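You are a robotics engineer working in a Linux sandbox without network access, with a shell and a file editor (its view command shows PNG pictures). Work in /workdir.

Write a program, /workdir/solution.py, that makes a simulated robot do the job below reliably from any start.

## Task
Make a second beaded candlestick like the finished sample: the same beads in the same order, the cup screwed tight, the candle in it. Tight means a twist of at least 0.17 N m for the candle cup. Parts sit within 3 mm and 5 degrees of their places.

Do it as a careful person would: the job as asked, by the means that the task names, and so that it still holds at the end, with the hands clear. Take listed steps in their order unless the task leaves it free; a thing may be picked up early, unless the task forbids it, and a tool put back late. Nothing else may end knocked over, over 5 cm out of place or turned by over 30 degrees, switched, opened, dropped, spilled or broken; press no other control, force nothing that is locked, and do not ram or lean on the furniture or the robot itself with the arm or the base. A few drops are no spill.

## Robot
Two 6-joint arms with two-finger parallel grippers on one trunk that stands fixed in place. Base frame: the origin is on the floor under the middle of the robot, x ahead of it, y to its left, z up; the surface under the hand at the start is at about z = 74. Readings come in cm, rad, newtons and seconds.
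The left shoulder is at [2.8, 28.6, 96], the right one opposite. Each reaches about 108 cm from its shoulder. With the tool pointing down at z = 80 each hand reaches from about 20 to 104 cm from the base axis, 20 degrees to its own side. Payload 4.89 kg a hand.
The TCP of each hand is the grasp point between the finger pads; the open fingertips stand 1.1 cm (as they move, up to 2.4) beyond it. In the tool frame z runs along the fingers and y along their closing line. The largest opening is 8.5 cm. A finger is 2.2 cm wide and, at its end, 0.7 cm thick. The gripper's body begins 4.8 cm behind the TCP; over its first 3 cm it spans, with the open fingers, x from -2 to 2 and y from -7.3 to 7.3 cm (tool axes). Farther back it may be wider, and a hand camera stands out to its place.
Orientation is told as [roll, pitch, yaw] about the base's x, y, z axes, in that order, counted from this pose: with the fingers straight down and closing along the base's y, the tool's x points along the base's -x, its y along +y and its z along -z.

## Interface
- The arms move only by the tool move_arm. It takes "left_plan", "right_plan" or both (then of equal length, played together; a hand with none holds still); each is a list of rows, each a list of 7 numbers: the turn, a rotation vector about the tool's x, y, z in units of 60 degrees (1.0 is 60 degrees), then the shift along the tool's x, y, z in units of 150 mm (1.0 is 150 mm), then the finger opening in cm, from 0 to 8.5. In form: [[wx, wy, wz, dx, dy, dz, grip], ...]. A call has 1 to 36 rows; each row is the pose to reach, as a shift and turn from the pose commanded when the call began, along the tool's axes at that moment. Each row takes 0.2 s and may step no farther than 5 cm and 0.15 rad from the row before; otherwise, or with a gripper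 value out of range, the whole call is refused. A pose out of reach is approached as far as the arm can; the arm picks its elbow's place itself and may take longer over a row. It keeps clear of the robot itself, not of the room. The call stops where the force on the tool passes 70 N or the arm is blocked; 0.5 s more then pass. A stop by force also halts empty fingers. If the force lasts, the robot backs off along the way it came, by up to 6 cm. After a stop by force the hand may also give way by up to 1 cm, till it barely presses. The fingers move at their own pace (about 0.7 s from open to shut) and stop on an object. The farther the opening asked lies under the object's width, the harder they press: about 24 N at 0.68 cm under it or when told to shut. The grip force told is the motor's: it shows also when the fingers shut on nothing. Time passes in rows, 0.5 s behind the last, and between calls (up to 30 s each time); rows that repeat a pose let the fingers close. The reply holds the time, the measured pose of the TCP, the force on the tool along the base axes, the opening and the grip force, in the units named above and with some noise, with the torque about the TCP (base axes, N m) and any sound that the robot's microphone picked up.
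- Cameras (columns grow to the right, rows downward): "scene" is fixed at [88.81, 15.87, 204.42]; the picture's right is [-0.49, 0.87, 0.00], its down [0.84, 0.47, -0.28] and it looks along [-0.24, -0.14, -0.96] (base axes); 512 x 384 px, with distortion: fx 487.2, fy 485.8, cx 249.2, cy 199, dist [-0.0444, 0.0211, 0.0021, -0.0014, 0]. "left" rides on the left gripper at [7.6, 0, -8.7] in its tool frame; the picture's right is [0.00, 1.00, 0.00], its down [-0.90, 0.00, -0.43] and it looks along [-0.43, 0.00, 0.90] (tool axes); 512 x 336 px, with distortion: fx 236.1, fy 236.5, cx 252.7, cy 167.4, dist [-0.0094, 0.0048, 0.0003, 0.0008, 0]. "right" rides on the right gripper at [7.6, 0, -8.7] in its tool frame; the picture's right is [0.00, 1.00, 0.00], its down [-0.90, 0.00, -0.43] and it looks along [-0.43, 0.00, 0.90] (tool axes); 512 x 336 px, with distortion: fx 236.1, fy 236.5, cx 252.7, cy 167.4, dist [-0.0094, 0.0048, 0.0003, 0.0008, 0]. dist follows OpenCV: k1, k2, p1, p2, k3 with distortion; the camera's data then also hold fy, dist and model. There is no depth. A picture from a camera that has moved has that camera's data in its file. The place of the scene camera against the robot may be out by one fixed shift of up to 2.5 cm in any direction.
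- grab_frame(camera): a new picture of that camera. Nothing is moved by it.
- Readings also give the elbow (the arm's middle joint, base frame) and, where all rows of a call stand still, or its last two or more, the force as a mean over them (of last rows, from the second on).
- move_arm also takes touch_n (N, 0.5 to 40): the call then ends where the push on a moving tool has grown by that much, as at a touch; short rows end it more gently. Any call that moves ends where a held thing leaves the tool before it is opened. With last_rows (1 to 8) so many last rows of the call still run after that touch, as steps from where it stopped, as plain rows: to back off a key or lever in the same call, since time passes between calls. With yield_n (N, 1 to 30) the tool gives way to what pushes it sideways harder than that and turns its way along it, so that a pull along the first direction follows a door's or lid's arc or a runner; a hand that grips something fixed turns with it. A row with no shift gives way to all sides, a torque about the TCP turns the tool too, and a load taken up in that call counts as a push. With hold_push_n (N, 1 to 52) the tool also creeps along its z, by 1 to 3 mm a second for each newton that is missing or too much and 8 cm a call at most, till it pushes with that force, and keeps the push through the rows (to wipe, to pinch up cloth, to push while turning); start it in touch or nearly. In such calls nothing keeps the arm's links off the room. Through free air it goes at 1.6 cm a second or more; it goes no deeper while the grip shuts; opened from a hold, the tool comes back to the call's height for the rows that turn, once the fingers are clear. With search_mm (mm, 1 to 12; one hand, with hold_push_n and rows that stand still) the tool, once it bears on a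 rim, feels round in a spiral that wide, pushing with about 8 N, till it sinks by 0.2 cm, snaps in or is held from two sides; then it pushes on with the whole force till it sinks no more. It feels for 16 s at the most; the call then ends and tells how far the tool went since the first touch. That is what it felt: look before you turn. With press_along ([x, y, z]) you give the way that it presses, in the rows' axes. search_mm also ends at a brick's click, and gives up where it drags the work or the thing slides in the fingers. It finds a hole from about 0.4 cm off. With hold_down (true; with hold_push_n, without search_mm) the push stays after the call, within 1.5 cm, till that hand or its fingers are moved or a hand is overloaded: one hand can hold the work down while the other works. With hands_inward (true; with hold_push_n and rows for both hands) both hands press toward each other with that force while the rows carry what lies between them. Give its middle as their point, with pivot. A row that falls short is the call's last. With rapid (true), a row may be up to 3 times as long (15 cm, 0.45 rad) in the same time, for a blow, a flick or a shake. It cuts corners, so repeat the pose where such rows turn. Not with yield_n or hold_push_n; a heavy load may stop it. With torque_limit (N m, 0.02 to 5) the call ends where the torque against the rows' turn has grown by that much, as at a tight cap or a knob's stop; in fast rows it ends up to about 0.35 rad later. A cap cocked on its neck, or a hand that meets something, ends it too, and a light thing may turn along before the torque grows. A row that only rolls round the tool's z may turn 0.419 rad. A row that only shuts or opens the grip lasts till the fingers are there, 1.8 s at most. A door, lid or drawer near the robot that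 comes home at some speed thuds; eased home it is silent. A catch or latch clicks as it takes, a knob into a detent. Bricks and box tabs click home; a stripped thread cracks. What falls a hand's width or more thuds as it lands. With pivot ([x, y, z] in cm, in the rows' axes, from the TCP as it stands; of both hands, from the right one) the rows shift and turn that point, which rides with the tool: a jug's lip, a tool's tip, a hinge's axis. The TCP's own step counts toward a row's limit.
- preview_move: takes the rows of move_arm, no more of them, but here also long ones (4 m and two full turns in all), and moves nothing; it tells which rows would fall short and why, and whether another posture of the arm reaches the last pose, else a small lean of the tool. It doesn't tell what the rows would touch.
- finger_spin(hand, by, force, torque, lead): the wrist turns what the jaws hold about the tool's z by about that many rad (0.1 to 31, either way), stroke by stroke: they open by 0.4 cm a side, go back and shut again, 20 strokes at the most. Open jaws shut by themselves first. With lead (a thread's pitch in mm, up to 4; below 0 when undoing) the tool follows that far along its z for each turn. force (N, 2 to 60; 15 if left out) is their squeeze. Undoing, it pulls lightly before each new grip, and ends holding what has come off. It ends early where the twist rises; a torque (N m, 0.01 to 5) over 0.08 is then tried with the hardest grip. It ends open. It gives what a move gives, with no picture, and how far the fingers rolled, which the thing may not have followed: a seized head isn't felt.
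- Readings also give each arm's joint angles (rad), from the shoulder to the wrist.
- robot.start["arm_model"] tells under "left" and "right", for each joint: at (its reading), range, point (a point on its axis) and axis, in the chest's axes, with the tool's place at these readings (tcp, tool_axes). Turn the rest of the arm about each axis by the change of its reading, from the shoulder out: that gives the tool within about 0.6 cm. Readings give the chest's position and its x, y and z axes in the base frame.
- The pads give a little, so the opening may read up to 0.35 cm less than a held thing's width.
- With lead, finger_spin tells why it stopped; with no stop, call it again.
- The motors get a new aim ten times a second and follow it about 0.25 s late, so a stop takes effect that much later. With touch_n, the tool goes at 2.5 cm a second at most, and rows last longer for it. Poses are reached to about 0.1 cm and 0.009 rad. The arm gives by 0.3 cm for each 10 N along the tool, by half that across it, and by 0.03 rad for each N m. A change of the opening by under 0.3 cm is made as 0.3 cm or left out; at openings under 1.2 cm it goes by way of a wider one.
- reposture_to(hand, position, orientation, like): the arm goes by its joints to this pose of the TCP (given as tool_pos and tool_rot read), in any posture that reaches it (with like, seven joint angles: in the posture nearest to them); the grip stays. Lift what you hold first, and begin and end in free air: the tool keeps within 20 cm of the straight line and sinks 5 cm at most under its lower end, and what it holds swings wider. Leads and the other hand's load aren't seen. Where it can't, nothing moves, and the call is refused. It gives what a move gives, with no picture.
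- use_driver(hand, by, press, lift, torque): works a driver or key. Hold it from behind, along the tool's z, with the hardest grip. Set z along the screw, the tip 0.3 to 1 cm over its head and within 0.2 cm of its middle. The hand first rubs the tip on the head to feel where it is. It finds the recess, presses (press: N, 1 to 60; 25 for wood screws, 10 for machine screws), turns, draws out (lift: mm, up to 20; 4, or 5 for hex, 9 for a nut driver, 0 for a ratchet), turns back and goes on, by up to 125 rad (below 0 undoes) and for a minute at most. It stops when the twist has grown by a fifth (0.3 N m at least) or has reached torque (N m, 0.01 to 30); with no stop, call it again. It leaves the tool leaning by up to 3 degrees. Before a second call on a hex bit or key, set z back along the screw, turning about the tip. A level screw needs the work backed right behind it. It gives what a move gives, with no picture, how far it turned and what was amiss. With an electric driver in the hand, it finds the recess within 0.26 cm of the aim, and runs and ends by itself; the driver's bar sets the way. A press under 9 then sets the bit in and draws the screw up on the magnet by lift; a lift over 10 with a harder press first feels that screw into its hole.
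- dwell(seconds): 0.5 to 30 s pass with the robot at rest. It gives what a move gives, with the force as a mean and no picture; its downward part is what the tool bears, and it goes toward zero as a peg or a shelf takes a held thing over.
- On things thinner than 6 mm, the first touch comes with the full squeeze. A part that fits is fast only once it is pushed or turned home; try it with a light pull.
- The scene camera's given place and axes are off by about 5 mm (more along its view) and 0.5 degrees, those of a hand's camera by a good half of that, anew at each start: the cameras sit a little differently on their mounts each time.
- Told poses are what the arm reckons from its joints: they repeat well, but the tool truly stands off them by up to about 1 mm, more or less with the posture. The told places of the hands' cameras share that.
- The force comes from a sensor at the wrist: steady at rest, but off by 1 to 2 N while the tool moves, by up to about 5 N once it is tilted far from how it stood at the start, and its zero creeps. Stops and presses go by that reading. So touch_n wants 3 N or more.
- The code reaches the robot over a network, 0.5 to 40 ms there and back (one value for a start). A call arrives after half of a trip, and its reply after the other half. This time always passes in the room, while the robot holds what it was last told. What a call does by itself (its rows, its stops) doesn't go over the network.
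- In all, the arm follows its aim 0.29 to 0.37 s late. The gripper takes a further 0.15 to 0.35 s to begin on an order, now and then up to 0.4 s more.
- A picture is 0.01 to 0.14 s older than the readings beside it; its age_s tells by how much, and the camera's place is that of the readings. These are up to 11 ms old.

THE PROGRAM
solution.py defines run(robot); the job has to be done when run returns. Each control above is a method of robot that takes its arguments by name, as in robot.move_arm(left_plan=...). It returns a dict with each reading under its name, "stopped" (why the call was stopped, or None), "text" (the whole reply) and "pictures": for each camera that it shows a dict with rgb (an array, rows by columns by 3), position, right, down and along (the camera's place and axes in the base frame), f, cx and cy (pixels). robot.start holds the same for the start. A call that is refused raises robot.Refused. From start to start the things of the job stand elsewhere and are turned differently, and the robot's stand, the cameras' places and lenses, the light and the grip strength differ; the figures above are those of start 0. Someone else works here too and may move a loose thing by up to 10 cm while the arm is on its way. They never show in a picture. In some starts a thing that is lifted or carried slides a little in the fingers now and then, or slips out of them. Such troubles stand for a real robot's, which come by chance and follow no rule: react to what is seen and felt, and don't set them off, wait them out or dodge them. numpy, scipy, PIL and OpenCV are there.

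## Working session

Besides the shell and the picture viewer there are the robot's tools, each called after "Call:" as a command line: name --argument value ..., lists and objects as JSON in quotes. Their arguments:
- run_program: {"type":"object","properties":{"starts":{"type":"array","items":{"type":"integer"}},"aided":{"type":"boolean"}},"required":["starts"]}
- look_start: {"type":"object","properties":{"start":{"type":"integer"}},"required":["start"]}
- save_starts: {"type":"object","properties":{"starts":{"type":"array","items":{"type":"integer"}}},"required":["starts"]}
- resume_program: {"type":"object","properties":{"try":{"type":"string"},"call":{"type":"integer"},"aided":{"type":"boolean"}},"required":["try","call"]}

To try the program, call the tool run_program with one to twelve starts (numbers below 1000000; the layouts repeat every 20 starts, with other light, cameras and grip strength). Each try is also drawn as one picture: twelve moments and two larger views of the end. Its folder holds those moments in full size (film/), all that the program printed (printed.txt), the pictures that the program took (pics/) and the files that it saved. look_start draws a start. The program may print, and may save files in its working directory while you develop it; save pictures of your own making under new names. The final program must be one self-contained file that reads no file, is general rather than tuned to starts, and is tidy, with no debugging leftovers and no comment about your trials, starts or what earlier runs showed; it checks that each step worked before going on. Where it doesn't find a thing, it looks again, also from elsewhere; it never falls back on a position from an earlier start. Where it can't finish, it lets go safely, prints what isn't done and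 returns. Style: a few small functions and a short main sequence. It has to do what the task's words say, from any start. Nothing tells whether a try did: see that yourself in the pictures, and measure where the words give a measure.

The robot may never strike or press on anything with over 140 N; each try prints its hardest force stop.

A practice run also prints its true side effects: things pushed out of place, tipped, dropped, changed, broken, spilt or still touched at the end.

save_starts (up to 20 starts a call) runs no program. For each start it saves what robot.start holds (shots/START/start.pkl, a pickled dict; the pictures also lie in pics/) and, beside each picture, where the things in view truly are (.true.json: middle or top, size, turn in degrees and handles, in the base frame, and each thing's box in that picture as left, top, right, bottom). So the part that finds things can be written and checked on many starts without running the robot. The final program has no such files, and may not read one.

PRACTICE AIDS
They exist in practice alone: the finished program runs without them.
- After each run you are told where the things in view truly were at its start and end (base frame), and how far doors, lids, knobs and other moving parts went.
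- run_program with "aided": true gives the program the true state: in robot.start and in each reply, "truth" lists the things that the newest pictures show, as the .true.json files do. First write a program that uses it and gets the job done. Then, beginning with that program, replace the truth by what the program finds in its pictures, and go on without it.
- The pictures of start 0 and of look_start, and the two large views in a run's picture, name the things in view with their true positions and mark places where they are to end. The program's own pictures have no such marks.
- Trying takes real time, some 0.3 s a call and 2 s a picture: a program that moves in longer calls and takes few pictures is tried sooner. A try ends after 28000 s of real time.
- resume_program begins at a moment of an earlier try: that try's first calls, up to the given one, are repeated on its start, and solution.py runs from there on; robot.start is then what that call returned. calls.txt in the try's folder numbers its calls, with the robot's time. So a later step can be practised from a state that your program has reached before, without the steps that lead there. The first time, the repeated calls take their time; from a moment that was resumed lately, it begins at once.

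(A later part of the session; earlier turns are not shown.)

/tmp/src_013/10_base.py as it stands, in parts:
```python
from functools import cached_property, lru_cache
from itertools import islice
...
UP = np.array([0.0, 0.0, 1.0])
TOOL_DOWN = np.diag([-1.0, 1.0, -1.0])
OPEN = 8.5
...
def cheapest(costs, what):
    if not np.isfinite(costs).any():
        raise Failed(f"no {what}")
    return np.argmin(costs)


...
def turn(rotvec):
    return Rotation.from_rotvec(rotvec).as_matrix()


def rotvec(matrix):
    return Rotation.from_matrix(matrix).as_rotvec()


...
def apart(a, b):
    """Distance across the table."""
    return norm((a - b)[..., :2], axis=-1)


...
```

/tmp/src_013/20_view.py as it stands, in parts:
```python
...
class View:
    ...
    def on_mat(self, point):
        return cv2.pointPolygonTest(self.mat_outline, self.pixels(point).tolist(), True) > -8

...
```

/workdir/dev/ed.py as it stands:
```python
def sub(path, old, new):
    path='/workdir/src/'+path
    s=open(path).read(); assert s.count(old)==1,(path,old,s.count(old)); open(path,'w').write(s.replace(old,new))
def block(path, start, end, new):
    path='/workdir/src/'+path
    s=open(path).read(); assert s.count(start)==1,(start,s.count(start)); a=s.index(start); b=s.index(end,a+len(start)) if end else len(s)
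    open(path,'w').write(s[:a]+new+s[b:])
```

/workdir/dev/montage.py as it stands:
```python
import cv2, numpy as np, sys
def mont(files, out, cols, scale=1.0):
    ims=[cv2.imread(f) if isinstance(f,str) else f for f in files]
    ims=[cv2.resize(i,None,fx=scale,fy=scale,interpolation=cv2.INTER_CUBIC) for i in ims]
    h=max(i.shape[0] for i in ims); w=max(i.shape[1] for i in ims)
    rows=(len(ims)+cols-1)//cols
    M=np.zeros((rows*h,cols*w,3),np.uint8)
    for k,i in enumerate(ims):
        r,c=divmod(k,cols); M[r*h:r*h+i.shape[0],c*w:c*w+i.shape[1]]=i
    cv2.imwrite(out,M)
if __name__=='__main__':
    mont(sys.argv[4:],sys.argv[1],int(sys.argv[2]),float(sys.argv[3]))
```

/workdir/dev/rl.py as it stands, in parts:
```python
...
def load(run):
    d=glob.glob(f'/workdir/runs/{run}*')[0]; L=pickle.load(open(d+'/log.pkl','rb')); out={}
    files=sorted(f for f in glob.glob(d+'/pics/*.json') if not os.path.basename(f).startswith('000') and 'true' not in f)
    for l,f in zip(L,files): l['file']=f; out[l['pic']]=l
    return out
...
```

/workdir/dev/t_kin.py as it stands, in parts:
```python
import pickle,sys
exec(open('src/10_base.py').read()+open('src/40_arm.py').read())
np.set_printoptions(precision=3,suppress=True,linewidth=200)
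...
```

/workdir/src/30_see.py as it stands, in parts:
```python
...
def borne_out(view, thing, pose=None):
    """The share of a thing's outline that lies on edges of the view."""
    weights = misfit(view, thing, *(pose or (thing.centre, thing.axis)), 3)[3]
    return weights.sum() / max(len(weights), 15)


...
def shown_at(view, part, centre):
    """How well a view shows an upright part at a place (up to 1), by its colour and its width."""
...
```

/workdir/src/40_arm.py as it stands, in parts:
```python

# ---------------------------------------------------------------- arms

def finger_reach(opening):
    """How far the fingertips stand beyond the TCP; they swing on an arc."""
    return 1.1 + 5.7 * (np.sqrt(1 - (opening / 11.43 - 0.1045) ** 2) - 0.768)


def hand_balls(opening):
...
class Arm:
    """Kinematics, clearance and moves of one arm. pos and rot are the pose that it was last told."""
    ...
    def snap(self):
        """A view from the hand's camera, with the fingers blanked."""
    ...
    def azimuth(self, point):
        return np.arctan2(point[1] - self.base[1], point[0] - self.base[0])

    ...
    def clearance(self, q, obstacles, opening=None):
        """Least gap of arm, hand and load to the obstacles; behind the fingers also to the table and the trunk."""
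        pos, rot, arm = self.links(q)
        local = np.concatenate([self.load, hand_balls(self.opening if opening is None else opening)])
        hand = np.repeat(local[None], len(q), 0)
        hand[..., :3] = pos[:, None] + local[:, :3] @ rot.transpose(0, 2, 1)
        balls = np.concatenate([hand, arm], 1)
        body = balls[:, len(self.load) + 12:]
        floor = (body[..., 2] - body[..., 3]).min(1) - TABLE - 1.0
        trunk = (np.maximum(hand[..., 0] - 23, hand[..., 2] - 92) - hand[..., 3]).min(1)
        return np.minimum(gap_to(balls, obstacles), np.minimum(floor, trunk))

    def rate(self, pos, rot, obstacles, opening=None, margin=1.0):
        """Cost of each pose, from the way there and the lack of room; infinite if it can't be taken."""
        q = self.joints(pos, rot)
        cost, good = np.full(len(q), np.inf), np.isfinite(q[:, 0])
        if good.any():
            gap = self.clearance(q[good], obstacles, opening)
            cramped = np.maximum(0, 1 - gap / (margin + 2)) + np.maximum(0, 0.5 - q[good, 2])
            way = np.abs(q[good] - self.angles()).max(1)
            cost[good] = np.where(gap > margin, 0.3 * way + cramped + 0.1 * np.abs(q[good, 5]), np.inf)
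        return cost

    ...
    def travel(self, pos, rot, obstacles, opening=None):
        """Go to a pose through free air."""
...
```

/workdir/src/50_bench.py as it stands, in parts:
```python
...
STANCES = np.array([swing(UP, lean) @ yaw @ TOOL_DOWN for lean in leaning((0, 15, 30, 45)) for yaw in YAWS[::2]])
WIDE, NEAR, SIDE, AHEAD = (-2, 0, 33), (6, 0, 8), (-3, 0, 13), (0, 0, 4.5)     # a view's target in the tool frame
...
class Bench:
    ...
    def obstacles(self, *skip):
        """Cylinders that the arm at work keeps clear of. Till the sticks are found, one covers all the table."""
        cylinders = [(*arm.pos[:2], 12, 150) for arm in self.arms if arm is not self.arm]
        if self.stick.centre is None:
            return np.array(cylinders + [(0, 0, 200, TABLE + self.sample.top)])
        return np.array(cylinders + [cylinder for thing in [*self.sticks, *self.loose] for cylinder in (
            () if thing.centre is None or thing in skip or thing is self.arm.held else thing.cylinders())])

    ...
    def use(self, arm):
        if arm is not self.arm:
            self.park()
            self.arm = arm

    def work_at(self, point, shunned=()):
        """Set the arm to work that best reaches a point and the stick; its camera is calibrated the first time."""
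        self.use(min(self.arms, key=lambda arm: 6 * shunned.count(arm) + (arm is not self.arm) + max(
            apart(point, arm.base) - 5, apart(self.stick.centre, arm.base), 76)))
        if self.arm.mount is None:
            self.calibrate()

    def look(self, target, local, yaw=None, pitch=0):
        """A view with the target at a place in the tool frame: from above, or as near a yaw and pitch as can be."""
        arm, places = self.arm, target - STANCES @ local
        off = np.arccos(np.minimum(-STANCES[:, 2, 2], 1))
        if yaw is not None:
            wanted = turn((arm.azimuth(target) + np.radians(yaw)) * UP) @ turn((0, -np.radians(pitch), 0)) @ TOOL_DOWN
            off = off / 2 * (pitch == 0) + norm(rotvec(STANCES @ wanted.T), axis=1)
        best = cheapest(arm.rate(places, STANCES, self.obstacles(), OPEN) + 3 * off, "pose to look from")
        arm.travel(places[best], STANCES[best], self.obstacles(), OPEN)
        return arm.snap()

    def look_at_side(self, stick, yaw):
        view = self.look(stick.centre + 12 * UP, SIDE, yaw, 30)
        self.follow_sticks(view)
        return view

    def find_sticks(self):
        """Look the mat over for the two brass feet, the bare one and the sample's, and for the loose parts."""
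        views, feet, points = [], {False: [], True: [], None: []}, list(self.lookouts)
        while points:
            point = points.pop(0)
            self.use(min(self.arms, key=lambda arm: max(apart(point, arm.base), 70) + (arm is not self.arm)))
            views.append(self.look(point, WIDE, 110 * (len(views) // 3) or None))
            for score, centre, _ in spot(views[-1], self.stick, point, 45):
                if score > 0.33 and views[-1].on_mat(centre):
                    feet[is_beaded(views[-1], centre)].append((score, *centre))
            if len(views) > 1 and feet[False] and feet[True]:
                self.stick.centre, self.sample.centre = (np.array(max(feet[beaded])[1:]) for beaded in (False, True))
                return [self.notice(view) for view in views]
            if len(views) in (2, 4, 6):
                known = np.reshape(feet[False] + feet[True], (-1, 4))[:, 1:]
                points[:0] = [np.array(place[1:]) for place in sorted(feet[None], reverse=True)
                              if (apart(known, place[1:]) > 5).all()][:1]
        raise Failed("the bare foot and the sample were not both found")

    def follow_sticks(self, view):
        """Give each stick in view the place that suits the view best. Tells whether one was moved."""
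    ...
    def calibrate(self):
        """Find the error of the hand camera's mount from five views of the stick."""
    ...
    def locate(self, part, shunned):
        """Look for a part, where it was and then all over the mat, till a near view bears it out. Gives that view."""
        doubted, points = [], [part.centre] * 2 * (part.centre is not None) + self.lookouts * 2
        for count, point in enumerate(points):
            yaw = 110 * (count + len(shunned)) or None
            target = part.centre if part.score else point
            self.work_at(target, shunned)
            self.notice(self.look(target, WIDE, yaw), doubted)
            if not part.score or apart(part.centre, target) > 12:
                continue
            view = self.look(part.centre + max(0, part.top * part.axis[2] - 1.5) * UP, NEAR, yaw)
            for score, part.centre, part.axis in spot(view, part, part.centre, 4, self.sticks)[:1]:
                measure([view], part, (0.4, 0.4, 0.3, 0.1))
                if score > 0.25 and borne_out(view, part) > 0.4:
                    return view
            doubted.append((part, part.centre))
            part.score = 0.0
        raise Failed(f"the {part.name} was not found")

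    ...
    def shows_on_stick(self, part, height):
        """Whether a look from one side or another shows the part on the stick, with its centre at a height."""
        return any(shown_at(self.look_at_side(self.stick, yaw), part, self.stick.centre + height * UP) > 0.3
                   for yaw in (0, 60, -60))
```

```bash
cd /workdir && grep -h "spin" runs/014_start*/notes.txt | cut -c1-330 | head -50; ls runs | tail -20; cat dev/x3.py
```

```text
 655.5 c328 p98    spin [] [63.43, -6.49, 95.95]
 702.1 c329 p98    STOP finger_spin the twist at the wrist rose to the torque asked for
 702.1 c329 p98    spin [] [63.49, -6.43, 95.88]
 584.2 c298 p92    spin [] [64.4, -1.2, 95.92]
 632.8 c299 p92    STOP finger_spin the twist at the wrist rose to the torque asked for
 632.8 c299 p92    spin [] [64.38, -1.23, 95.88]
 518.2 c268 p86    spin [] [60.74, 19.03, 95.9]
 566.4 c269 p86    STOP finger_spin the twist at the wrist rose to the torque asked for
 566.4 c269 p86    spin [] [60.85, 19.08, 95.75]
 731.3 c399 p100    spin [] [55.75, 12.25, 95.91]
 781.1 c400 p100    STOP finger_spin it turns too hard, or the strokes slip, at about 0.23 N m
 781.1 c400 p100    spin [] [55.78, 12.23, 95.85]
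 811.5 c401 p100    STOP finger_spin it turns too hard, or the strokes slip, at about 0.25 N m
 811.5 c401 p100    spin [] [55.79, 12.24, 95.84]
 865.7 c402 p100    STOP finger_spin it turns too hard, or the strokes slip, at about 0.24 N m
 865.7 c402 p100    spin [] [55.79, 12.22, 95.86]
 623.7 c320 p98    spin [] [60.96, 0.95, 95.91]
 685.7 c321 p98    spin [] [60.97, 0.95, 95.78]
 701.6 c322 p98    STOP finger_spin the twist at the wrist rose to the torque asked for
 701.6 c322 p98    spin [] [60.96, 0.93, 95.78]
 559.3 c292 p88    spin [] [62.49, -1.94, 96.0]
 606.9 c293 p88    STOP finger_spin the twist at the wrist rose to the torque asked for
 606.9 c293 p88    spin [] [62.55, -1.94, 95.98]
 461.9 c239 p76    spin [] [70.1, 6.96, 96.12]
 509.9 c240 p76    STOP finger_spin the twist at the wrist rose to the torque asked for
 509.9 c240 p76    spin [] [70.08, 6.95, 96.07]
 632.8 c330 p95    spin [] [72.09, 9.86, 96.01]
 682.6 c331 p95    STOP finger_spin the twist at the wrist rose to the torque asked for
 682.6 c331 p95    spin [] [72.02, 9.87, 95.86]
 625.5 c310 p94    spin [] [58.86, -4.05, 96.07]
 676.4 c311 p94    STOP finger_spin the twist at the wrist rose to the torque asked for
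 676.4 c311 p94    spin [] [58.91, -4.03, 96.03]
 642.2 c342 p103    spin [] [62.96, -8.78, 95.91]
 717.6 c343 p103    spin [] [63.27, -8.79, 95.75]
 783.8 c344 p103    STOP finger_spin it turns too hard, or the strokes slip, at about 0.24 N m
 783.8 c344 p103    spin [] [62.4, -8.15, 96.08]
 859.6 c345 p103    spin [] [63.07, -8.08, 96.57]
 574.9 c297 p93    spin [] [62.26, 5.05, 96.04]
 622.6 c298 p93    STOP finger_spin the twist at the wrist rose to the torque asked for
 622.6 c298 p93    spin [] [62.32, 5.04, 95.96]
013_start519
014_start520
014_start521
014_start522
014_start524
014_start525
014_start526
014_start527
014_start529
014_start531
014_start534
014_start535
014_start538
015_start521
016_start521
017_start1
018_start535
019_start525
020_start535
021_start525


_START=%r
def run(robot):
    st=dict(robot.start); st.setdefault('arm_model',_START)
    class R:
        start=st; Refused=robot.Refused
        def __getattr__(s,n): return getattr(robot,n)
    b=Bench(R()); arm=min(b.arms,key=lambda a:a.reading('grip_width')); arm.opening=0
    def spin(by,torque):
        r=robot.finger_spin(hand=arm.name,by=by,force=15,torque=torque,lead=1.0); arm.take(r,True)
        T={t['name']:t for t in robot.grab_frame(camera=arm.name)['truth']}; T.update({t['name']:t for t in robot.grab_frame(camera='scene')['truth']})
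        y=[T[n]['yaw'] if n in T else None for n in('candle cup','bare candlestick foot')]
        print(by,torque,r['clock'],[l[:70] for l in r['text'].split('\n') if not l.startswith(('left_','right_','chest','clock'))],r[arm.name+'_tool_pos'],y)
        return r['stopped']
    for k in range(3):
        if spin(31,0.12): break
    for t in (0.12,0.16,0.2,0.2,0.25,0.32,0.32): spin(0.5,t)
    arm.grip(5); arm.line(arm.pos+6*UP)
```

```bash
cd /workdir && cat dev/fake.py; cat dev/t13.py; tail -30 runs/014_start521/notes.txt | cut -c1-260
```

```text
"""crude offline stand-in for the robot: catches logic errors and planning dead ends"""
import sys,os,pickle,json,time
N=int(sys.argv[1]); seed=int(sys.argv[2]) if len(sys.argv)>2 else 0
os.makedirs(f'/tmp/fake/{N}',exist_ok=True); os.chdir(f'/tmp/fake/{N}')
exec(compile(open('/workdir/solution.py').read(),'/workdir/solution.py','exec'))
rng=np.random.default_rng(seed+N)
def rgb(c):
    a,b,l=COLOURS[c][:3]; t=386*np.exp(l); g=(t-30-a*t+b*t)/3
    return tuple(float(x) for x in np.clip((g+a*t,g,g-b*t),0,255))
class Fake:
    Refused=ValueError
    def __init__(s):
        s.start=pickle.load(open(f'/workdir/shots/{N}/start.pkl','rb')); T={}
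        for n in (N%20+300,N%20+420,N):
            for c in('left','right','scene'):
                for t in json.load(open(f'/workdir/shots/{n}/pics/000_{c}.true.json'))['things']:
                    if n==N or t['name'] not in T: T[t['name']]=t
        s.T=T; s.state=dict(s.start); s.clock=0; s.kin={n:Arm(s,n) for n in('left','right')}
        s.pose={n:a.measured for n,a in s.kin.items()}; s.w={n:8.5 for n in s.kin}; s.held={}
        b,cup,candle=kit(); s.parts=[p for p in b+[cup,candle] if _tn(p) in T]
        for p in s.parts:
            t=T[_tn(p)]; p.centre=np.array(t['centre']); a=rng.uniform(0,7); k=np.radians(t['tilt'])
            if p.name=='cup' and 'CUP' in os.environ: a,k=np.radians(eval(os.environ['CUP']))
            if p.name=='cup' and 'CUP' in os.environ and k>3: p.centre[2]+=.1
            p.axis=np.array([np.sin(k)*np.cos(a),np.sin(k)*np.sin(a),np.cos(k)])
        s.stick,s.sample=Stick('foot'),Stick('sample'); s.show=[]
        for k in(s.stick,s.sample): k.centre=np.array(T[_tn(k)]['centre'])*(1,1,0)+74*UP
        b,cup,candle=kit(); m=Stick('m')
        for p in [b[k] for k in(0,3,6,9,2,4,7,1)]+[cup,candle]: p.centre=s.sample.centre+UP*m.seat(p); m.add(p); s.show.append(p)
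        s.level=Stick('l'); L=lookouts(View(s.start['pictures']['scene'])); u=unit(L[1]-L[0]); v=np.cross(UP,u)
        s.mat=L[2]+np.array([a*44*u+b*27*v for a in np.linspace(-1,1,30) for b in np.linspace(-1,1,30)])
    def reply(s,stopped=None,**more):
        r=dict(stopped=stopped,clock=s.clock,text='',**{}); 
        for n,(p,R) in s.pose.items():
            q=s.kin[n].joints(p,R)
            if np.isfinite(q[0]): s.state[n+'_joint angles']=np.insert(q,2,0)
            r.update({n+'_tool_pos':p.tolist(),n+'_tool_rot':Rotation.from_matrix(R@TOOL_DOWN).as_euler('xyz'),n+'_grip_width':s.w[n],n+'_grasp_force':24*(n in s.held or s.w[n]==0),n+'_force':[0,0,0],n+'_joint angles':s.state[n+'_joint angles']})
        r['truth']=[dict(name=_tn(p),centre=p.centre,tilt=round(np.degrees(np.arccos(np.clip(p.axis[2],-1,1))))) for p in s.parts+[s.stick,s.sample]]
        r.update(more); return r
    def drop(s,n):
        p=s.held.pop(n)[0]
        if apart(p.centre,s.stick.centre)<.3: p.centre=s.stick.centre+UP*s.level.seat(p); p.axis=UP; s.level.add(p)
        else:
            if abs(p.axis[2])>.9: p.axis=UP
            p.centre[2]=74+p.depth(p.axis)
    def move_arm(s,touch_n=None,**k):
        (n,rows),=k.items(); n=n[:-5]; p0,R0=s.pose[n]; assert 1<=len(rows)<=36; s.clock+=.5
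        for r in np.array(rows):
            p,R=p0+R0@r[3:6]*15,R0@turn(r[:3]*np.radians(60)); s.clock+=.2
            assert norm(p-s.pose[n][0])<5 and norm(rotvec(R@s.pose[n][1].T))<.15,'row too long'
            if not np.isfinite(s.kin[n].joints(p,R)[0]): _say('   fake: near reach limit',_r(p))
            if n in s.held:
                t,o,a=s.held[n]; c=p+R@o; low=c[2]-t.depth(R@a); d=apart(c,s.stick.centre); top=74+s.level.top
                floor=74 if d>1.5 else top-.09 if d>.13 else top-(9 if t.is_bead else .45 if t.name=='cup' else 2)
                if low<floor and p[2]<s.pose[n][0][2]-1e-3:
                    p=p+UP*(floor-low); s.pose[n]=p,R; t.centre=p+R@o; return s.reply('touch')
                t.centre,t.axis=c,R@a
            s.pose[n]=p,R
            if n in s.held and r[6]>s.w[n]: s.drop(n)
            if n not in s.held:
                wide=s.w[n]; s.w[n]=r[6]
                for t in s.parts:
                    o=(t.centre-p)@R
                    if r[6]==0 and abs(o[0])<2.2 and abs(o[1])<.6 and 0<o[2]<2.6: o[1]=0; s.held[n]=t,o,t.axis@R; s.w[n]=wide-1.2; t.centre=p+R@o
        return s.reply()
    def finger_spin(s,hand,**k):
        if hand in s.held: s.drop(hand)
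        s.w[hand]=3.7; s.clock+=100; return s.reply(text='the twist at the wrist rose to the torque asked for')
    def grab_frame(s,camera):
        p,R=s.pose[camera]; a=R@np.array([[0,1,0],[-.9028,0,-.43],[-.43,0,.9028]]).T
        pic=dict(position=p+R@[7.6,0,-8.7],right=a[:,0],down=a[:,1],along=a[:,2],f=236.,cx=253.,cy=167.,rgb=np.ones((336,512,3))*MAT_RGB)
        v=View(pic); im=np.full((336*3,512*3,3),rgb('wood'),np.uint8)
        def fill(pts,col):
            pts=pts[(pts-v.eye)@v.axes[:,2]>2]
            if len(pts)>2: cv2.fillConvexPoly(im,cv2.convexHull(((v.pixels(pts)*3+1)*8).round().astype(np.int32)),col,8,3)
        fill(s.mat,tuple(map(float,MAT_RGB)))
        for t in s.T.values():
            if 'board' in t['name']: fill(np.array([(a,b,0) for a in np.linspace(-7.5,7.5,9) for b in np.linspace(-11,11,9)])@turn(UP*np.radians(t['yaw'])).T+(*t['centre'][:2],74.6),rgb(t['name'].split()[0]))
        items=[]
        for t in s.parts+s.show+[s.stick,s.sample]:
            for i,pc in enumerate(t.pieces):
                if t is s.sample and i: continue
                if t is s.stick and i: pc=np.maximum(pc,(0,min(s.level.level,18.4)))
                z=(t.centre+t.axis*pc[:,1].mean())[2]; items.append((z,surface(pc,t.centre,t.axis),tuple(x*(1-.17*i) for x in rgb(t.colour))))
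            for r,z in t.holes:
                if np.sign(z)*unit(v.eye-t.centre-z*t.axis)@t.axis>.05: items.append((t.centre[2]+max(abs(z*t.axis[2]),.5),surface([(r,z)],t.centre,t.axis),(60,45,15)))
        for _,pts,col in sorted(items,key=lambda i:i[0]): fill(pts,col)
        pic['rgb']=(cv2.resize(im,(512,336),interpolation=cv2.INTER_AREA)+rng.normal(0,1.5,(336,512,3))).clip(0,255).astype(np.uint8)
        cv2.imwrite(f'{_S["pics"]+1:03d}.png',pic['rgb'][...,::-1])
        return s.reply(pictures={camera:pic})
t0=time.time(); F=Fake(); run(F); print(N,'stack',len(F.level.parts),'clock',round(F.clock),'cpu',round(time.time()-t0),'pics',_S['pics'],'calls',_S['calls'])
from common import *
import re,collections
D=pickle.load(open('/workdir/runs/017_start1/prev.pkl','rb'))
print(collections.Counter(re.sub(r'[-\d.]+,? ?','',t)[:150] for _,_,t in D).most_common(12))
class R: start=pickle.load(open('/workdir/shots/1/start.pkl','rb'))
A={n:Arm(R,n) for n in('left','right')}
rows=[]
for n,path,t in D:
    m=re.search(r'\(row (\d+): ([^;]*)',t)
    if m:
        q=path[int(m[1])-1]; p,r,b=A[n].links(q[None]); s=(1,A[n].side,1)
        rows.append((m[2][-22:],n[0],q.round(2),(p[0]*s).round(0),'elbow',(b[0,2,:3]*s).round(0),'wrist',(b[0,10,:3]*s).round(0)))
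print(len(rows))
for r in sorted(rows,key=lambda r:(r[0],r[2][2]))[::max(1,len(rows)//60)]: print(*r)
  83.1 c42 p18 check_hold ([0.02, 0.02, -0.02], 0.9)
  85.1 c44 p19 check_hold ([0.02, 0.02, -0.04], 0.89)
  85.1 c44 p19 aim ('black disc bead [42.84, 38.46, 96.12] tilt 1.8 err [-0.06, -0.04, 0.02] true tilt 1', 'foot [41.81, 37.0, 74.0] tilt 0.0 err [-0.09, -0.0] true tilt 0', 'offset', [-0.11, 0.03, 1.73], 'stem', [0.03, 0.0, -1.0])
  91.8 c47 p19 feel ([41.69, 36.94, 94.86], 1.32, [0.2, 0.0, 1.3])
  96.1 c49 p19    heard thud
  98.0 c50 p19 let_go [41.67, 36.93, 97.87]
  99.6 c51 p19 shows_on_stick FAILED the left arm was stopped on its way
 122.7 c60 p23 locate FAILED no pose to look from
 122.7 c60 p23 pick_up FAILED no pose to look from
 215.6 c105 p44 calibrate FAILED the foot could not be measured
 215.6 c105 p44 locate FAILED the foot could not be measured
 215.6 c105 p44 pick_up FAILED the foot could not be measured
 329.5 c144 p59 locate FAILED the left arm was stopped on its way
 329.5 c144 p59 pick_up FAILED the left arm was stopped on its way
 411.4 c185 p79 calibrate FAILED the foot could not be measured
 411.4 c185 p79 locate FAILED the foot could not be measured
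 411.4 c185 p79 pick_up FAILED the foot could not be measured
 424.2 c187 p79 locate FAILED the left arm was stopped on its way
 424.2 c187 p79 pick_up FAILED the left arm was stopped on its way
 451.1 c198 p84 calibrate ('right', [-0.038, -0.233, 0.588, 0.001, -0.01, -0.007], 'foot [41.86, 36.96, 74.0] tilt 0.0 err [-0.04, -0.04] true tilt 0')
 453.1 c199 p84 locate FAILED the right arm was stopped on its way
 453.1 c199 p84 pick_up FAILED the right arm was stopped on its way
 465.6 c201 p84 locate FAILED the left arm was stopped on its way
 465.6 c201 p84 pick_up FAILED the left arm was stopped on its way
 479.5 c204 p84 locate FAILED the right arm was stopped on its way
 479.5 c204 p84 pick_up FAILED the right arm was stopped on its way
 494.5 c208 p84 locate FAILED the left arm was stopped on its way
 494.5 c208 p84 pick_up FAILED the left arm was stopped on its way
 494.5 c208 p84 add FAILED the black disc bead is not on the stick
 502.6 c210 p84 END
```

```bash
cd /workdir/dev && cat t14.py t15.py common.py; python3 t13.py | cut -c1-200 | head -70
```

```text
from rl import *
rng=np.random.default_rng(0); R=[]
runs=[d.split('/')[-1] for d in sorted(glob.glob('/workdir/runs/01[34]_*'))][int(sys.argv[1])::2]
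for run in runs:
    L=load(run)
    ks=[k for k in L if L[k]['mount'] is not None]
    for k in ks[:3]+list(rng.choice(ks,11)):
        l=L[k]; v=view(l)
        for name in('foot','sample'):
            s=Stick(name)
            try: c=truth(l,s)*(1,1,0)+74*UP
            except KeyError: continue
            if v.at(v.clear,c+5*circle(12)).mean()<.6: continue
            row=[name=='sample',np.degrees(np.arccos(unit(v.eye-c)[2])),norm(v.eye-c)]
            full_=s.foot; top=Thing(name,'yellow',[s.pieces[0][1:]])
            for shape in(full_,top):
                s.foot=shape; P=spot(v,s,c+rng.normal(0,1,3)*(1,1,0),16)
                P=[p for p in P if apart(p[1],c)<8]
                if not P: row+=[0,9,9,0]; continue
                full_.centre=P[0][1]; f=fit([v],full_,(.5,.5,.01,.001))[0]
                row+=[P[0][0],apart(P[0][1],c),apart(f,c),borne_out(v,full_,(f,UP))]
            full_.centre=c; f=fit([v],full_,(.5,.5,.01,.001))[0]; row+=[apart(f,c),borne_out(v,full_,(f,UP))]
            R.append(row)
np.save(f'/tmp/t14_{sys.argv[1]}.npy',np.array(R))
from rl import *
import re,collections
P=collections.defaultdict(list); A=collections.defaultdict(list); low=[]
for d in sorted(glob.glob('/workdir/runs/01[34]_*')):
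    L=load(d.split('/')[-1])
    for line in open(d+'/notes.txt'):
        m=re.search(r' p(\d+) shows_on_stick \(.(.*)., True',line)
        if not m: continue
        l=L[int(m[1])]; v=view(l); b,cup,candle=kit(); s=Stick('foot'); s.centre=truth(l,s)*(1,1,0)+74*UP
        order=[b[k] for k in(0,3,6,9,2,4,7,1)]+[cup,candle]
        for i,p in enumerate(order):
            c=s.centre+UP*s.seat(p); s.add(p)
            if p.name==m[2]:
                sc=shown_at(v,p,c); P[p.name].append((sc,borne_out(v,p,(c,UP))))
                if sc<.45: low.append(crop(v,c,70,2))
                if i<9: q=order[i+1]; c=s.centre+UP*s.seat(q); A[q.name].append((shown_at(v,q,c),borne_out(v,q,(c,UP))))
                break
for k in P: print(k,'present',np.percentile(P[k],[0,50],axis=0).T.round(2).tolist(),'absent',np.percentile(A[k],[50,100],axis=0).T.round(2).tolist() if A[k] else '')
low=low[:10]; low+=[low[0]*0]*(10-len(low))
cv2.imwrite('/tmp/a.png',np.vstack([np.hstack(low[:5]),np.hstack(low[5:])]))
import pickle,sys,glob,json,time
sys.path.insert(0,'/workdir/dev')
from montage import mont
for f in sorted(glob.glob('/workdir/src/*.py')): exec(compile(open(f).read(),f,'exec'))
np.set_printoptions(precision=3,suppress=True,linewidth=200)
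def crop(v,p,half=40,scale=3,lines=None):
    c=v.pixels(np.array(p,float)); x0,y0=(c-half).round().astype(int)
    M=np.array([[scale,0,(0.5-x0)*scale-.5],[0,scale,(0.5-y0)*scale-.5]],float)
    im=cv2.warpAffine(v.rgb[...,::-1].clip(0,255).astype(np.uint8),M,(int(2*half*scale),)*2,flags=cv2.INTER_CUBIC)
    for pts,col in lines or []:
        for q in pts@M[:,:2].T+M[:,2]: cv2.circle(im,tuple((q*16).round().astype(int)),14,col,-1,cv2.LINE_AA,4)
    return im
def finger_cover(v,pose,w):
    for pts in finger_hulls(w): v.cover(v.clear,pose[0]+pts@pose[1].T)
def finger_hulls_old(opening):
    half,tip=opening/2,finger_reach(opening)
    tipbox=[(1.15,half,tip),(1.15,half+.8,tip),(1.15,half,tip-3.8),(1.4,half+2.2,tip-3)]
    link=[(1.4,half+.2,tip-3.8),(1.6,half+2.2,tip-2.8),(2,half/2+5.5,-3.5),(2,7.3,-6),(2,half/2,-4.6)]
    palm=[(2,7,-5.4),(2,-7,-5.4),(2,7,-7),(2,-7,-7)]
    return [np.array([np.multiply(p,(a,s,1)) for p in box for a in(-1,1)]) for s in(-1,1) for box in(tipbox,link)]+[np.array([np.multiply(p,(a,1,1)) for p in palm for a in(-1,1)])]
CAMS=pickle.load(open('/workdir/dev/bundle_lin.pkl','rb'))[0]
def mkview(l,start=None):
    v=View(l['pic'])
    if 'pose' in l:
        x=CAMS.get((start,l['cam']))
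        if x is not None: rot=l['pose'][1]; v.eye=v.eye+rot@x[:3]; v.axes=turn(rot@x[3:6]/100)@v.axes
        finger_cover(v,l['pose'],l['w'])
    return v
def tname(t):
    n=t.name
    if n=='cup': return 'candle cup'
    w=n.split()
    return f'small {w[0]} bead' if len(w)>1 and w[1]=='small' else n
def overlay(v,b,half=36,scale=3.5,centre=None):
    pts,sl,e,w=misfit(v,b,b.centre,b.axis,2.5); px=v.pixels(pts)
    return crop(v,b.centre if centre is None else centre,half,scale,[(px[w>.4],(0,255,0)),(px[w<=.4],(0,0,255))])
def own_cal(L):
    out={}
    for cam in('left','right'):
        ls=[l for l in L if l['cam']==cam and l['tag']=='foot']
        tr=[[t['centre'] for t in l['truth'] if 'bare' in t['name']][0] for l in ls]
        vs=[mkview(l) for l,t in zip(ls,tr) if t==tr[-1]]; st=Stick('foot'); st.centre=spot(vs[0],st,np.array(tr[-1]),12)[0][1]
        out[cam]=calibrate(vs,st)
    return out
def calview(l,cal):
    v=View(l['pic']); v.remount(cal[l['cam']]); finger_cover(v,l['pose'],l['w']); return v
[('every row is in reach', 612), ('right hand would fall short: row (row : the arm would meet the other arm; short by cm and rad; no clear posture reaches the last pose from here; it do', 12), ('right
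48
 meet the robot's body l [-0.7  -0.91  2.06  1.49  1.95  1.74] [ 23.  51. 120.] elbow [-11.  10. 122.] wrist [  8.  43. 138.]
 meet the robot's body l [-0.9  -0.92  2.06  0.71  1.11  0.62] [ 26.  28. 114.] elbow [ -4.   7. 122.] wrist [  8.  43. 138.]
 meet the robot's body l [-0.61 -1.03  2.19  1.84  1.31  0.93] [ 35.  38. 122.] elbow [-16.  10. 118.] wrist [  6.  41. 134.]
 meet the robot's body l [-0.91 -0.93  2.25  1.66  1.16 -1.89] [ 37.  44. 113.] elbow [ -4.   7. 121.] wrist [  9.  45. 131.]
 meet the robot's body r [-0.5  -0.42  2.35  1.16  1.4  -2.93] [23. 31. 97.] elbow [ -3.  21. 135.] wrist [ 23.  51. 121.]
 meet the robot's body l [-0.63 -1.    2.39  1.76  1.55 -0.62] [ 31.  43. 107.] elbow [-15.  10. 119.] wrist [  9.  43. 126.]
 meet the robot's body r [-0.82 -0.49  2.49  1.34  1.17 -2.22] [30. 34. 94.] elbow [  3.  18. 134.] wrist [ 17.  53. 117.]
 meet the robot's body r [-0.71 -0.92  2.5   1.66  0.95 -0.68] [ 37.  32. 102.] elbow [-11.   9. 122.] wrist [ 11.  45. 121.]
uld meet the other arm l [1.13 0.85 0.28 0.67 2.19 2.79] [ 35. -19. 118.] elbow [  7.   7. 124.] wrist [ 34. -19. 140.]
uld meet the other arm r [ 1.11  1.31  0.33  1.74  1.8  -0.91] [ 40. -45.  82.] elbow [ 12.  -1. 107.] wrist [ 41. -30. 104.]
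uld meet the other arm l [1.08 0.9  0.37 1.02 1.54 1.07] [ 29. -30. 108.] elbow [ 10.   6. 123.] wrist [ 39. -21. 134.]
uld meet the other arm r [1.08 0.9  0.39 1.69 1.85 2.69] [ 42. -40. 116.] elbow [ 10.   6. 123.] wrist [ 39. -21. 133.]
uld meet the other arm l [1.07 1.09 0.41 1.24 1.56 1.6 ] [ 32. -35.  92.] elbow [ 12.   2. 116.] wrist [ 42. -26. 118.]
uld meet the other arm r [1.11 1.31 0.42 1.95 2.03 0.05] [ 45. -44.  82.] elbow [ 12.  -1. 107.] wrist [ 41. -30. 101.]
uld meet the other arm r [1.06 0.91 0.44 1.66 2.3  1.72] [ 51. -32. 117.] elbow [ 10.   6. 122.] wrist [ 41. -21. 131.]
uld meet the other arm l [1.13 0.77 0.49 1.33 1.8  1.36] [ 33. -32. 116.] elbow [  6.   9. 127.] wrist [ 34. -19. 139.]
uld meet the other arm l [ 1.15  1.35  0.53  2.56  1.98 -1.62] [ 44. -51.  83.] elbow [ 10.  -1. 106.] wrist [ 38. -30.  94.]
uld meet the other arm l [ 1.11  0.77  0.55  0.97  1.91 -1.22] [ 32. -23. 111.] elbow [  7.   9. 126.] wrist [ 35. -19. 136.]
uld meet the other arm r [ 1.03  0.96  0.55  1.25  1.14 -1.79] [ 26. -37.  99.] elbow [ 12.   5. 120.] wrist [ 44. -22. 123.]
uld meet the other arm r [1.06 0.74 0.64 1.38 2.16 1.84] [ 44. -25. 115.] elbow [  8.  10. 127.] wrist [ 38. -17. 135.]
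uld meet the other arm r [ 1.08  0.82  0.66  1.96  1.63 -1.09] [ 38. -43. 112.] elbow [  8.   8. 125.] wrist [ 38. -20. 128.]
uld meet the other arm r [1.17 0.68 0.72 1.95 2.02 0.56] [ 37. -37. 122.] elbow [  4.  12. 129.] wrist [ 31. -18. 136.]
uld meet the other arm r [1.16 0.86 0.74 1.53 2.09 0.92] [ 37. -32. 101.] elbow [  6.   7. 124.] wrist [ 34. -24. 123.]
uld meet the other arm l [ 1.12  0.71  0.76  1.76  2.2  -1.05] [ 42. -31. 117.] elbow [  6.  11. 128.] wrist [ 34. -18. 133.]
uld meet the other arm r [1.07 1.06 0.78 2.61 1.41 0.87] [ 39. -53.  96.] elbow [ 12.   3. 117.] wrist [ 42. -24. 106.]
uld meet the other arm l [1.09 0.67 0.79 1.43 2.09 0.57] [ 40. -25. 113.] elbow [  6.  12. 129.] wrist [ 36. -16. 134.]
uld meet the other arm r [1.11 0.83 0.8  2.1  2.   0.14] [ 43. -39. 107.] elbow [  8.   8. 125.] wrist [ 37. -21. 122.]
uld meet the other arm l [1.13 0.65 0.83 2.22 1.76 1.55] [ 36. -42. 122.] elbow [  5.  13. 130.] wrist [ 33. -17. 133.]
uld meet the other arm l [1.11 0.72 0.85 1.67 2.29 1.79] [ 43. -28. 111.] elbow [  6.  11. 128.] wrist [ 35. -19. 128.]
uld meet the other arm r [ 1.1   0.83  0.86  1.69  1.57 -0.41] [ 31. -36.  96.] elbow [  8.   8. 125.] wrist [ 37. -21. 120.]
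uld meet the other arm l [1.15 0.85 0.88 2.46 1.78 2.32] [ 37. -47. 107.] elbow [  7.   7. 124.] wrist [ 34. -23. 118.]
uld meet the other arm r [1.17 0.97 0.91 2.56 1.99 1.54] [ 40. -46.  98.] elbow [  7.   4. 120.] wrist [ 34. -25. 108.]
uld meet the other arm r [1.18 0.75 0.92 1.54 2.01 2.36] [ 32. -28. 100.] elbow [  4.  10. 127.] wrist [ 31. -21. 123.]
uld meet the other arm l [1.12 0.84 0.93 2.55 1.45 2.48] [ 32. -50. 107.] elbow [  7.   8. 124.] wrist [ 36. -21. 117.]
uld meet the other arm r [1.16 0.71 0.93 1.16 1.77 2.52] [ 24. -21. 100.] elbow [  4.  11. 128.] wrist [ 32. -20. 125.]
uld meet the other arm l [1.25 0.56 0.98 1.66 2.06 2.48] [ 27. -29. 114.] elbow [ -0.  16. 132.] wrist [ 25. -17. 134.]
uld meet the other arm r [1.08 0.8  0.99 2.32 1.   0.49] [ 24. -48. 105.] elbow [  8.   9. 126.] wrist [ 38. -19. 117.]
uld meet the other arm l [1.14 0.82 1.   1.97 2.31 1.08] [ 43. -31.  99.] elbow [  6.   8. 125.] wrist [ 34. -21. 116.]
uld meet the other arm l [ 0.92  0.78  1.03  1.9   0.79 -0.09] [ 30. -40. 101.] elbow [ 13.  10. 126.] wrist [ 46. -13. 117.]
uld meet the other arm r [1.05 0.84 1.05 2.52 1.28 0.7 ] [ 34. -47. 100.] elbow [ 10.   8. 125.] wrist [ 40. -18. 112.]
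uld meet the other arm l [1.02 0.66 1.11 1.48 1.13 1.21] [ 21. -28.  98.] elbow [  8.  13. 130.] wrist [ 39. -13. 122.]
uld meet the other arm r [1.15 0.65 1.13 1.88 1.81 0.88] [ 30. -31. 100.] elbow [  4.  13. 130.] wrist [ 31. -17. 122.]
uld meet the other arm r [ 1.14  0.71  1.21  2.42  1.64 -1.14] [ 31. -40.  98.] elbow [  5.  11. 128.] wrist [ 32. -17. 115.]
uld meet the other arm r [ 1.32  0.5   1.25  2.33  2.09 -0.35] [ 25. -35. 114.] elbow [ -2.  19. 133.] wrist [ 20. -15. 126.]
uld meet the other arm l [ 1.06  0.5   1.4   2.19  1.13 -0.7 ] [ 21. -34. 102.] elbow [  4.  18. 133.] wrist [ 33.  -9. 121.]
uld meet the other arm r [1.29 0.56 1.5  2.43 2.25 0.4 ] [ 28. -28. 100.] elbow [ -1.  17. 132.] wrist [ 21. -13. 114.]
uld meet the other arm r [1.21 0.52 1.54 2.78 1.8  1.37] [ 26. -35. 104.] elbow [  1.  17. 133.] wrist [ 25. -10. 115.]
uld meet the other arm r [1.13 0.62 1.72 3.11 1.71 0.54] [ 30. -32.  93.] elbow [  4.  14. 131.] wrist [ 28.  -6. 103.]
```

```bash
cd /workdir/dev && cat > e1.py <<'EOF'
from ed import *
sub('10_base.py','from functools import','from contextlib import suppress\nfrom functools import')
sub('40_arm.py','''        trunk = (np.maximum(hand[..., 0] - 23, hand[..., 2] - 92) - hand[..., 3]).min(1)
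''','''        trunk = np.minimum(*((np.maximum(hand[..., 0] - front, hand[..., 2] - top) - hand[..., 3]).min(1)
                             for front, top in TRUNK))
''')
sub('40_arm.py','''# ---------------------------------------------------------------- arms

''','''# ---------------------------------------------------------------- arms

TRUNK = ((23, 92), (18, 115))           # how far ahead the hands stay of the robot's trunk, and up to which height
BACK = (-12, 0, 8, 150)                 # a cylinder that keeps the elbows off the robot's back and head


''')
sub('50_bench.py','''        cylinders = [(*arm.pos[:2], 12, 150) for arm in self.arms if arm is not self.arm]
''','''        cylinders = [BACK] + [(*arm.pos[:2], 12, 150) for arm in self.arms if arm is not self.arm]
''')
EOF
python3 e1.py; cat > t16.py <<'EOF'
from common import *
import re
D=pickle.load(open('/workdir/runs/017_start1/prev.pkl','rb'))
class R: start=pickle.load(open('/workdir/shots/1/start.pkl','rb'))
A={n:Arm(R,n) for n in('left','right')}
ok=[]
for n,path,t in D:
    m=re.search(r'\(row (\d+): ([^;]*)',t); path=np.array(path)
    g=A[n].clearance(path,np.array([BACK]))
    if m and 'body' in m[2]: k=int(m[1])-1; print(n,k,len(path),g[max(0,k-3):k+2].round(1),g.min().round(1))
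    elif not m: ok.append(g.min())
ok=np.array(ok); print(len(ok),(ok<1).sum(),(ok<0).sum())
EOF
python3 t16.py
```

```text
left 16 24 [-3.  -3.8 -4.5 -4.8 -5. ] -5.1
left 21 24 [-3.6 -4.  -4.3 -4.4 -4.4] -4.4
left 22 24 [-2.7 -3.6 -4.4 -5.1 -5.7] -5.7
left 23 24 [-2.1 -3.  -3.8 -4.6] -4.6
left 18 24 [-1.  -2.2 -3.3 -4.4 -5.3] -7.9
right 18 24 [-0.9 -2.4 -4.  -5.4 -6.9] -9.5
right 23 24 [3.7 2.6 1.6 0.7] 0.7
right 22 24 [4.2 3.3 2.5 1.6 1. ] 1.0
612 88 55
```

```bash
cd /workdir/dev && cat > e2.py <<'EOF'
from ed import *
sub('40_arm.py','''np.maximum(0, 0.5 - q[good, 2])
''','''np.maximum(0, np.abs(q[good, 2] - 1.35) - 0.85)
''')
block('50_bench.py','    def work_at(','    def find_sticks','''    def work_at(self, point, shunned=()):
        """Set the arm to work that best reaches a point and the stick; its camera is calibrated the first time."""
        def strain(arm):
            across = max(-arm.side * arm.azimuth(place) for place in (point, self.stick.centre))
            return (max(apart(point, arm.base) - 5, apart(self.stick.centre, arm.base), 76) + 40 * max(across - 0.7, 0)
                    + 6 * shunned.count(arm) + (arm is not self.arm))

        self.use(min(self.arms, key=strain))
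        if self.arm.mount is None:
            self.calibrate()

    def look(self, target, local, yaw=None, pitch=0):
        """A view with the target at a place in the tool frame: from above, or as near a yaw and pitch as can be."""
        arm, places = self.arm, target - STANCES @ local
        off = np.arccos(np.minimum(-STANCES[:, 2, 2], 1))
        if yaw is not None:
            wanted = turn((arm.azimuth(target) + np.radians(yaw)) * UP) @ turn((0, -np.radians(pitch), 0)) @ TOOL_DOWN
            off = off / 2 * (pitch == 0) + norm(rotvec(STANCES @ wanted.T), axis=1)
        with suppress(Failed):          # where the arm falls short, the view from there has to do
            best = cheapest(arm.rate(places, STANCES, self.obstacles(), OPEN) + 3 * off, "pose to look from")
            arm.travel(places[best], STANCES[best], self.obstacles(), OPEN)
        return arm.snap()

    def look_at_side(self, stick, yaw, height=12):
        view = self.look(stick.centre + height * UP, SIDE, yaw, 30)
        self.follow_sticks(view)
        return view

''')
sub('50_bench.py','''                if score > 0.25 and borne_out(view, part) > 0.4:
''','''                if score > 0.25 and borne_out(view, part) > (0.4 if self.wide.on_mat(part.centre) else 0.65):
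''')
block('50_bench.py','        return any(shown_at(self.look_at_side',None,'''        views = (self.look_at_side(self.stick, yaw, max(height - 3, 12)) for yaw in (0, 60, -60))
        return any(shown_at(view, part, self.stick.centre + height * UP) > 0.15 for view in views)
''')
EOF
python3 e2.py; grep -n "pink disc" -A1 -B1 /workdir/runs/014_start525/notes.txt | cut -c1-250 | head -40; grep -n feel /workdir/runs/014_start525/notes.txt | cut -c1-150
```

```text
6-  57.3 c27 p12 read_beads None
7:  63.8 c29 p13 read_beads ['black disc', 'teal round', 'yellow small', 'white barrel', 'pink disc', 'purple round', 'orange small', 'white disc']
8:  72.5 c32 p14 read_beads ['black disc', 'teal round', 'yellow small', 'white barrel', 'pink disc', 'purple round', 'orange small', 'white disc']
9-  80.2 c36 p16 locate ('right', 'black disc bead [49.31, -3.66, 75.28] tilt 2.4 err [0.01, 0.14, 0.08] true tilt 0', np.float64(1.21), 0.81)
--
73-
74: 290.8 c157 p54 locate ('left', 'pink disc bead [87.07, 15.17, 75.05] tilt 12.4 err [-0.03, 0.07, 0.05] true tilt 16', np.float64(1.21), 0.9)
75- 290.8 c157 p54 best_grasp ('yaw -45 pitch 7 off', [0.55, 0.0, 1.59])
76: 294.8 c159 p55 measure ('pink disc bead [87.09, 15.17, 75.08] tilt 15.8 err [-0.01, 0.07, 0.08] true tilt 16', [0.85, 0.84])
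77- 294.8 c159 p55 best_grasp ('yaw -45 pitch 7 off', [0.55, -0.0, 1.55])
78: 302.9 c164 p56 pick_up ('pink disc bead [87.1, 15.18, 75.06] tilt 16.0 err [-0.0, 0.08, -3.94] true tilt 17', 'offset', [0.53, 0.05, 1.6], 'stem', [-0.15, 0.01, -0.99], 3.8)
79- 312.9 c169 p56 let_go [82.82, 31.0, 80.23]
80- 312.9 c169 p56 set_down [82.82, 31.0, 80.23]
81: 319.3 c173 p58 locate ('left', 'pink disc bead [83.17, 31.1, 74.6] tilt 2.3 err [-0.03, 0.0, 0.0] true tilt 0', np.float64(1.17), 0.95)
82- 319.3 c173 p58 best_grasp ('yaw -0 pitch 0 off', [0.0, 0.0, 1.82])
83: 321.7 c175 p59 measure ('pink disc bead [83.17, 31.11, 74.58] tilt 1.6 err [-0.03, 0.01, -0.02] true tilt 0', [0.94, 0.89])
84- 321.7 c175 p59 best_grasp ('yaw -0 pitch 0 off', [0.0, 0.0, 1.82])
85: 330.3 c180 p60 pick_up ('pink disc bead [83.16, 31.17, 74.62] tilt 0.3 err [-0.04, 0.07, -4.08] true tilt 0', 'offset', [-0.05, 0.04, 1.83], 'stem', [0.01, -0.0, -1.0], 3.8)
86- 333.6 c182 p61 check_hold ([0.01, -0.01, -0.02], 0.91)
87- 335.7 c184 p62 check_hold ([0.01, 0.01, -0.01], 0.9)
88: 335.7 c184 p62 aim ('pink disc bead [57.52, 12.77, 96.13] tilt 0.9 err [0.02, 0.07, -0.07] true tilt 1', 'foot [55.78, 12.25, 74.0] tilt 0.0 err [-0.02, 0.05] true tilt 0', 'offset', [-0.04, 0.05, 1.82], 'stem', [0.02, 0.0, -1.0])
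89- 340.9 c187 p62 feel ([55.73, 12.22, 94.95], 0.11, [0.3, 0.9, 1.0])
--
109- 439.0 c266 p62 set_down [73.56, 2.69, 80.33]
110: 453.2 c271 p64 locate ('right', 'pink disc bead [73.56, 2.91, 74.6] tilt 2.5 err [-0.04, 0.21, 0.0] true tilt 0', np.float64(1.23), 0.94)
111- 453.2 c271 p64 best_grasp ('yaw 98 pitch 15 off', [-0.55, -0.0, 1.96])
112: 456.7 c273 p65 measure ('pink disc bead [73.55, 2.91, 74.6] tilt 3.3 err [-0.05, 0.21, -0.0] true tilt 0', [0.93, 0.88])
113- 456.7 c273 p65 best_grasp ('yaw 98 pitch 15 off', [-0.55, -0.0, 1.96])
114: 465.2 c278 p66 pick_up ('pink disc bead [73.57, 2.86, 74.62] tilt 0.2 err [-0.03, 0.16, -3.98] true tilt 0', 'offset', [-0.55, -0.02, 1.94], 'stem', [0.26, 0.0, -0.97], 3.76)
115- 474.3 c283 p66 let_go [67.47, -0.16, 80.43]
116- 474.3 c283 p66 set_down [67.47, -0.16, 80.43]
117: 481.0 c287 p68 locate ('right', 'pink disc bead [67.62, -1.11, 74.58] tilt 4.0 err [0.02, 0.19, -0.02] true tilt 0', np.float64(1.21), 0.93)
118- 481.0 c287 p68 best_grasp ('yaw 60 pitch 0 off', [0.0, 0.0, 1.82])
119: 485.3 c289 p69 measure ('pink disc bead [67.63, -1.11, 74.58] tilt 1.2 err [0.03, 0.19, -0.02] true tilt 0', [0.89, 0.76])
120- 485.3 c289 p69 best_grasp ('yaw 60 pitch 0 off', [0.0, 0.0, 1.82])
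121: 493.6 c294 p70 pick_up ('pink disc bead [67.62, -1.12, 74.61] tilt 0.1 err [0.02, 0.18, -4.09] true tilt 0', 'offset', [0.04, 0.01, 1.81], 'stem', [0.0, 0.0, -1.0], 3.76)
122- 496.5 c296 p71 check_hold ([0.01, -0.02, -0.01], 0.81)
123- 498.5 c298 p72 check_hold ([0.01, -0.01, -0.03], 0.79)
124: 498.5 c298 p72 aim ('pink disc bead [55.61, 14.02, 96.17] tilt 0.2 err [0.01, 0.12, -0.03] true tilt 0', 'foot [55.74, 12.37, 74.0] tilt 0.0 err [-0.06, 0.17] true tilt 0', 'offset', [0.05, -0.0, 1.77], 'stem', [0.0, -0.0, -1.0])
125- 505.2 c301 p72 feel ([55.76, 12.41, 94.9], 1.34, [-1.4, 0.4, 0.2])
24: 132.9 c66 p24 feel ([55.76, 12.35, 94.98], 1.32, [-0.9, -0.1, 0.5])
40: 197.9 c102 p37 feel ([55.76, 12.23, 95.21], 1.32, [0.6, 0.4, 0.4])
54: 236.2 c125 p44 feel ([55.82, 12.24, 94.98], 1.32, [0.5, 0.5, 0.4])
68: 275.1 c148 p51 feel ([55.78, 12.22, 95.42], 1.28, [0.6, 0.9, 0.7])
89: 340.9 c187 p62 feel ([55.73, 12.22, 94.95], 0.11, [0.3, 0.9, 1.0])
90: 345.8 c191 p62 feel ([55.88, 12.22, 94.95], 0.09, [0.1, 0.5, 0.7])
91: 350.7 c195 p62 feel ([55.8, 12.35, 94.95], 0.09, [-0.3, -0.6, 0.9])
92: 355.9 c199 p62 feel ([55.65, 12.35, 94.95], 0.29, [0.7, -0.7, 0.0])
93: 360.8 c203 p62 feel ([55.58, 12.22, 94.95], 0.07, [1.4, 0.3, 1.0])
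94: 365.8 c207 p62 feel ([55.65, 12.09, 94.95], 0.11, [0.8, 0.8, 0.9])
95: 370.8 c211 p62 feel ([55.8, 12.09, 94.95], 0.13, [0.9, 1.2, 0.0])
96: 375.4 c215 p62 feel ([56.03, 12.22, 94.95], -0.05, [0.3, 0.4, 1.1])
97: 380.0 c219 p62 feel ([55.99, 12.37, 94.95], -0.02, [0.0, -0.1, 0.7])
98: 384.6 c223 p62 feel ([55.88, 12.48, 94.95], -0.05, [0.5, 0.4, 0.8])
99: 389.1 c227 p62 feel ([55.73, 12.52, 94.95], -0.06, [0.3, 0.6, 1.1])
100: 393.7 c231 p62 feel ([55.58, 12.48, 94.95], -0.07, [0.2, 0.1, 0.8])
101: 398.2 c235 p62 feel ([55.47, 12.37, 94.95], -0.05, [0.3, 0.1, 0.9])
102: 402.8 c239 p62 feel ([55.43, 12.22, 94.95], -0.07, [0.2, 0.8, 1.1])
103: 407.3 c243 p62 feel ([55.47, 12.07, 94.95], -0.06, [0.7, 0.4, 1.3])
104: 412.1 c247 p62 feel ([55.58, 11.96, 94.95], -0.07, [0.6, 0.5, 0.9])
105: 416.9 c251 p62 feel ([55.73, 11.92, 94.95], 0.0, [0.5, 1.3, 1.0])
106: 421.5 c255 p62 feel ([55.88, 11.96, 94.95], -0.05, [0.3, 0.2, 1.1])
107: 426.1 c259 p62 feel ([55.99, 12.07, 94.95], -0.05, [0.6, 0.3, 1.1])
125: 505.2 c301 p72 feel ([55.76, 12.41, 94.9], 1.34, [-1.4, 0.4, 0.2])
139: 543.1 c324 p79 feel ([55.77, 12.32, 95.18], 1.28, [-2.0, 0.3, 0.4])
153: 586.2 c348 p86 feel ([55.69, 12.32, 94.87], 1.31, [0.3, 0.3, 0.2])
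167: 623.6 c371 p93 feel ([55.85, 12.25, 94.94], 1.32, [0.3, 0.5, 0.5])
181: 658.3 c394 p100 feel ([55.98, 12.86, 96.67], -0.1, [0.5, 0.5, 0.9])
182: 663.6 c398 p100 feel ([55.84, 12.32, 96.67], 0.39, [0.4, -0.4, 0.5])
```

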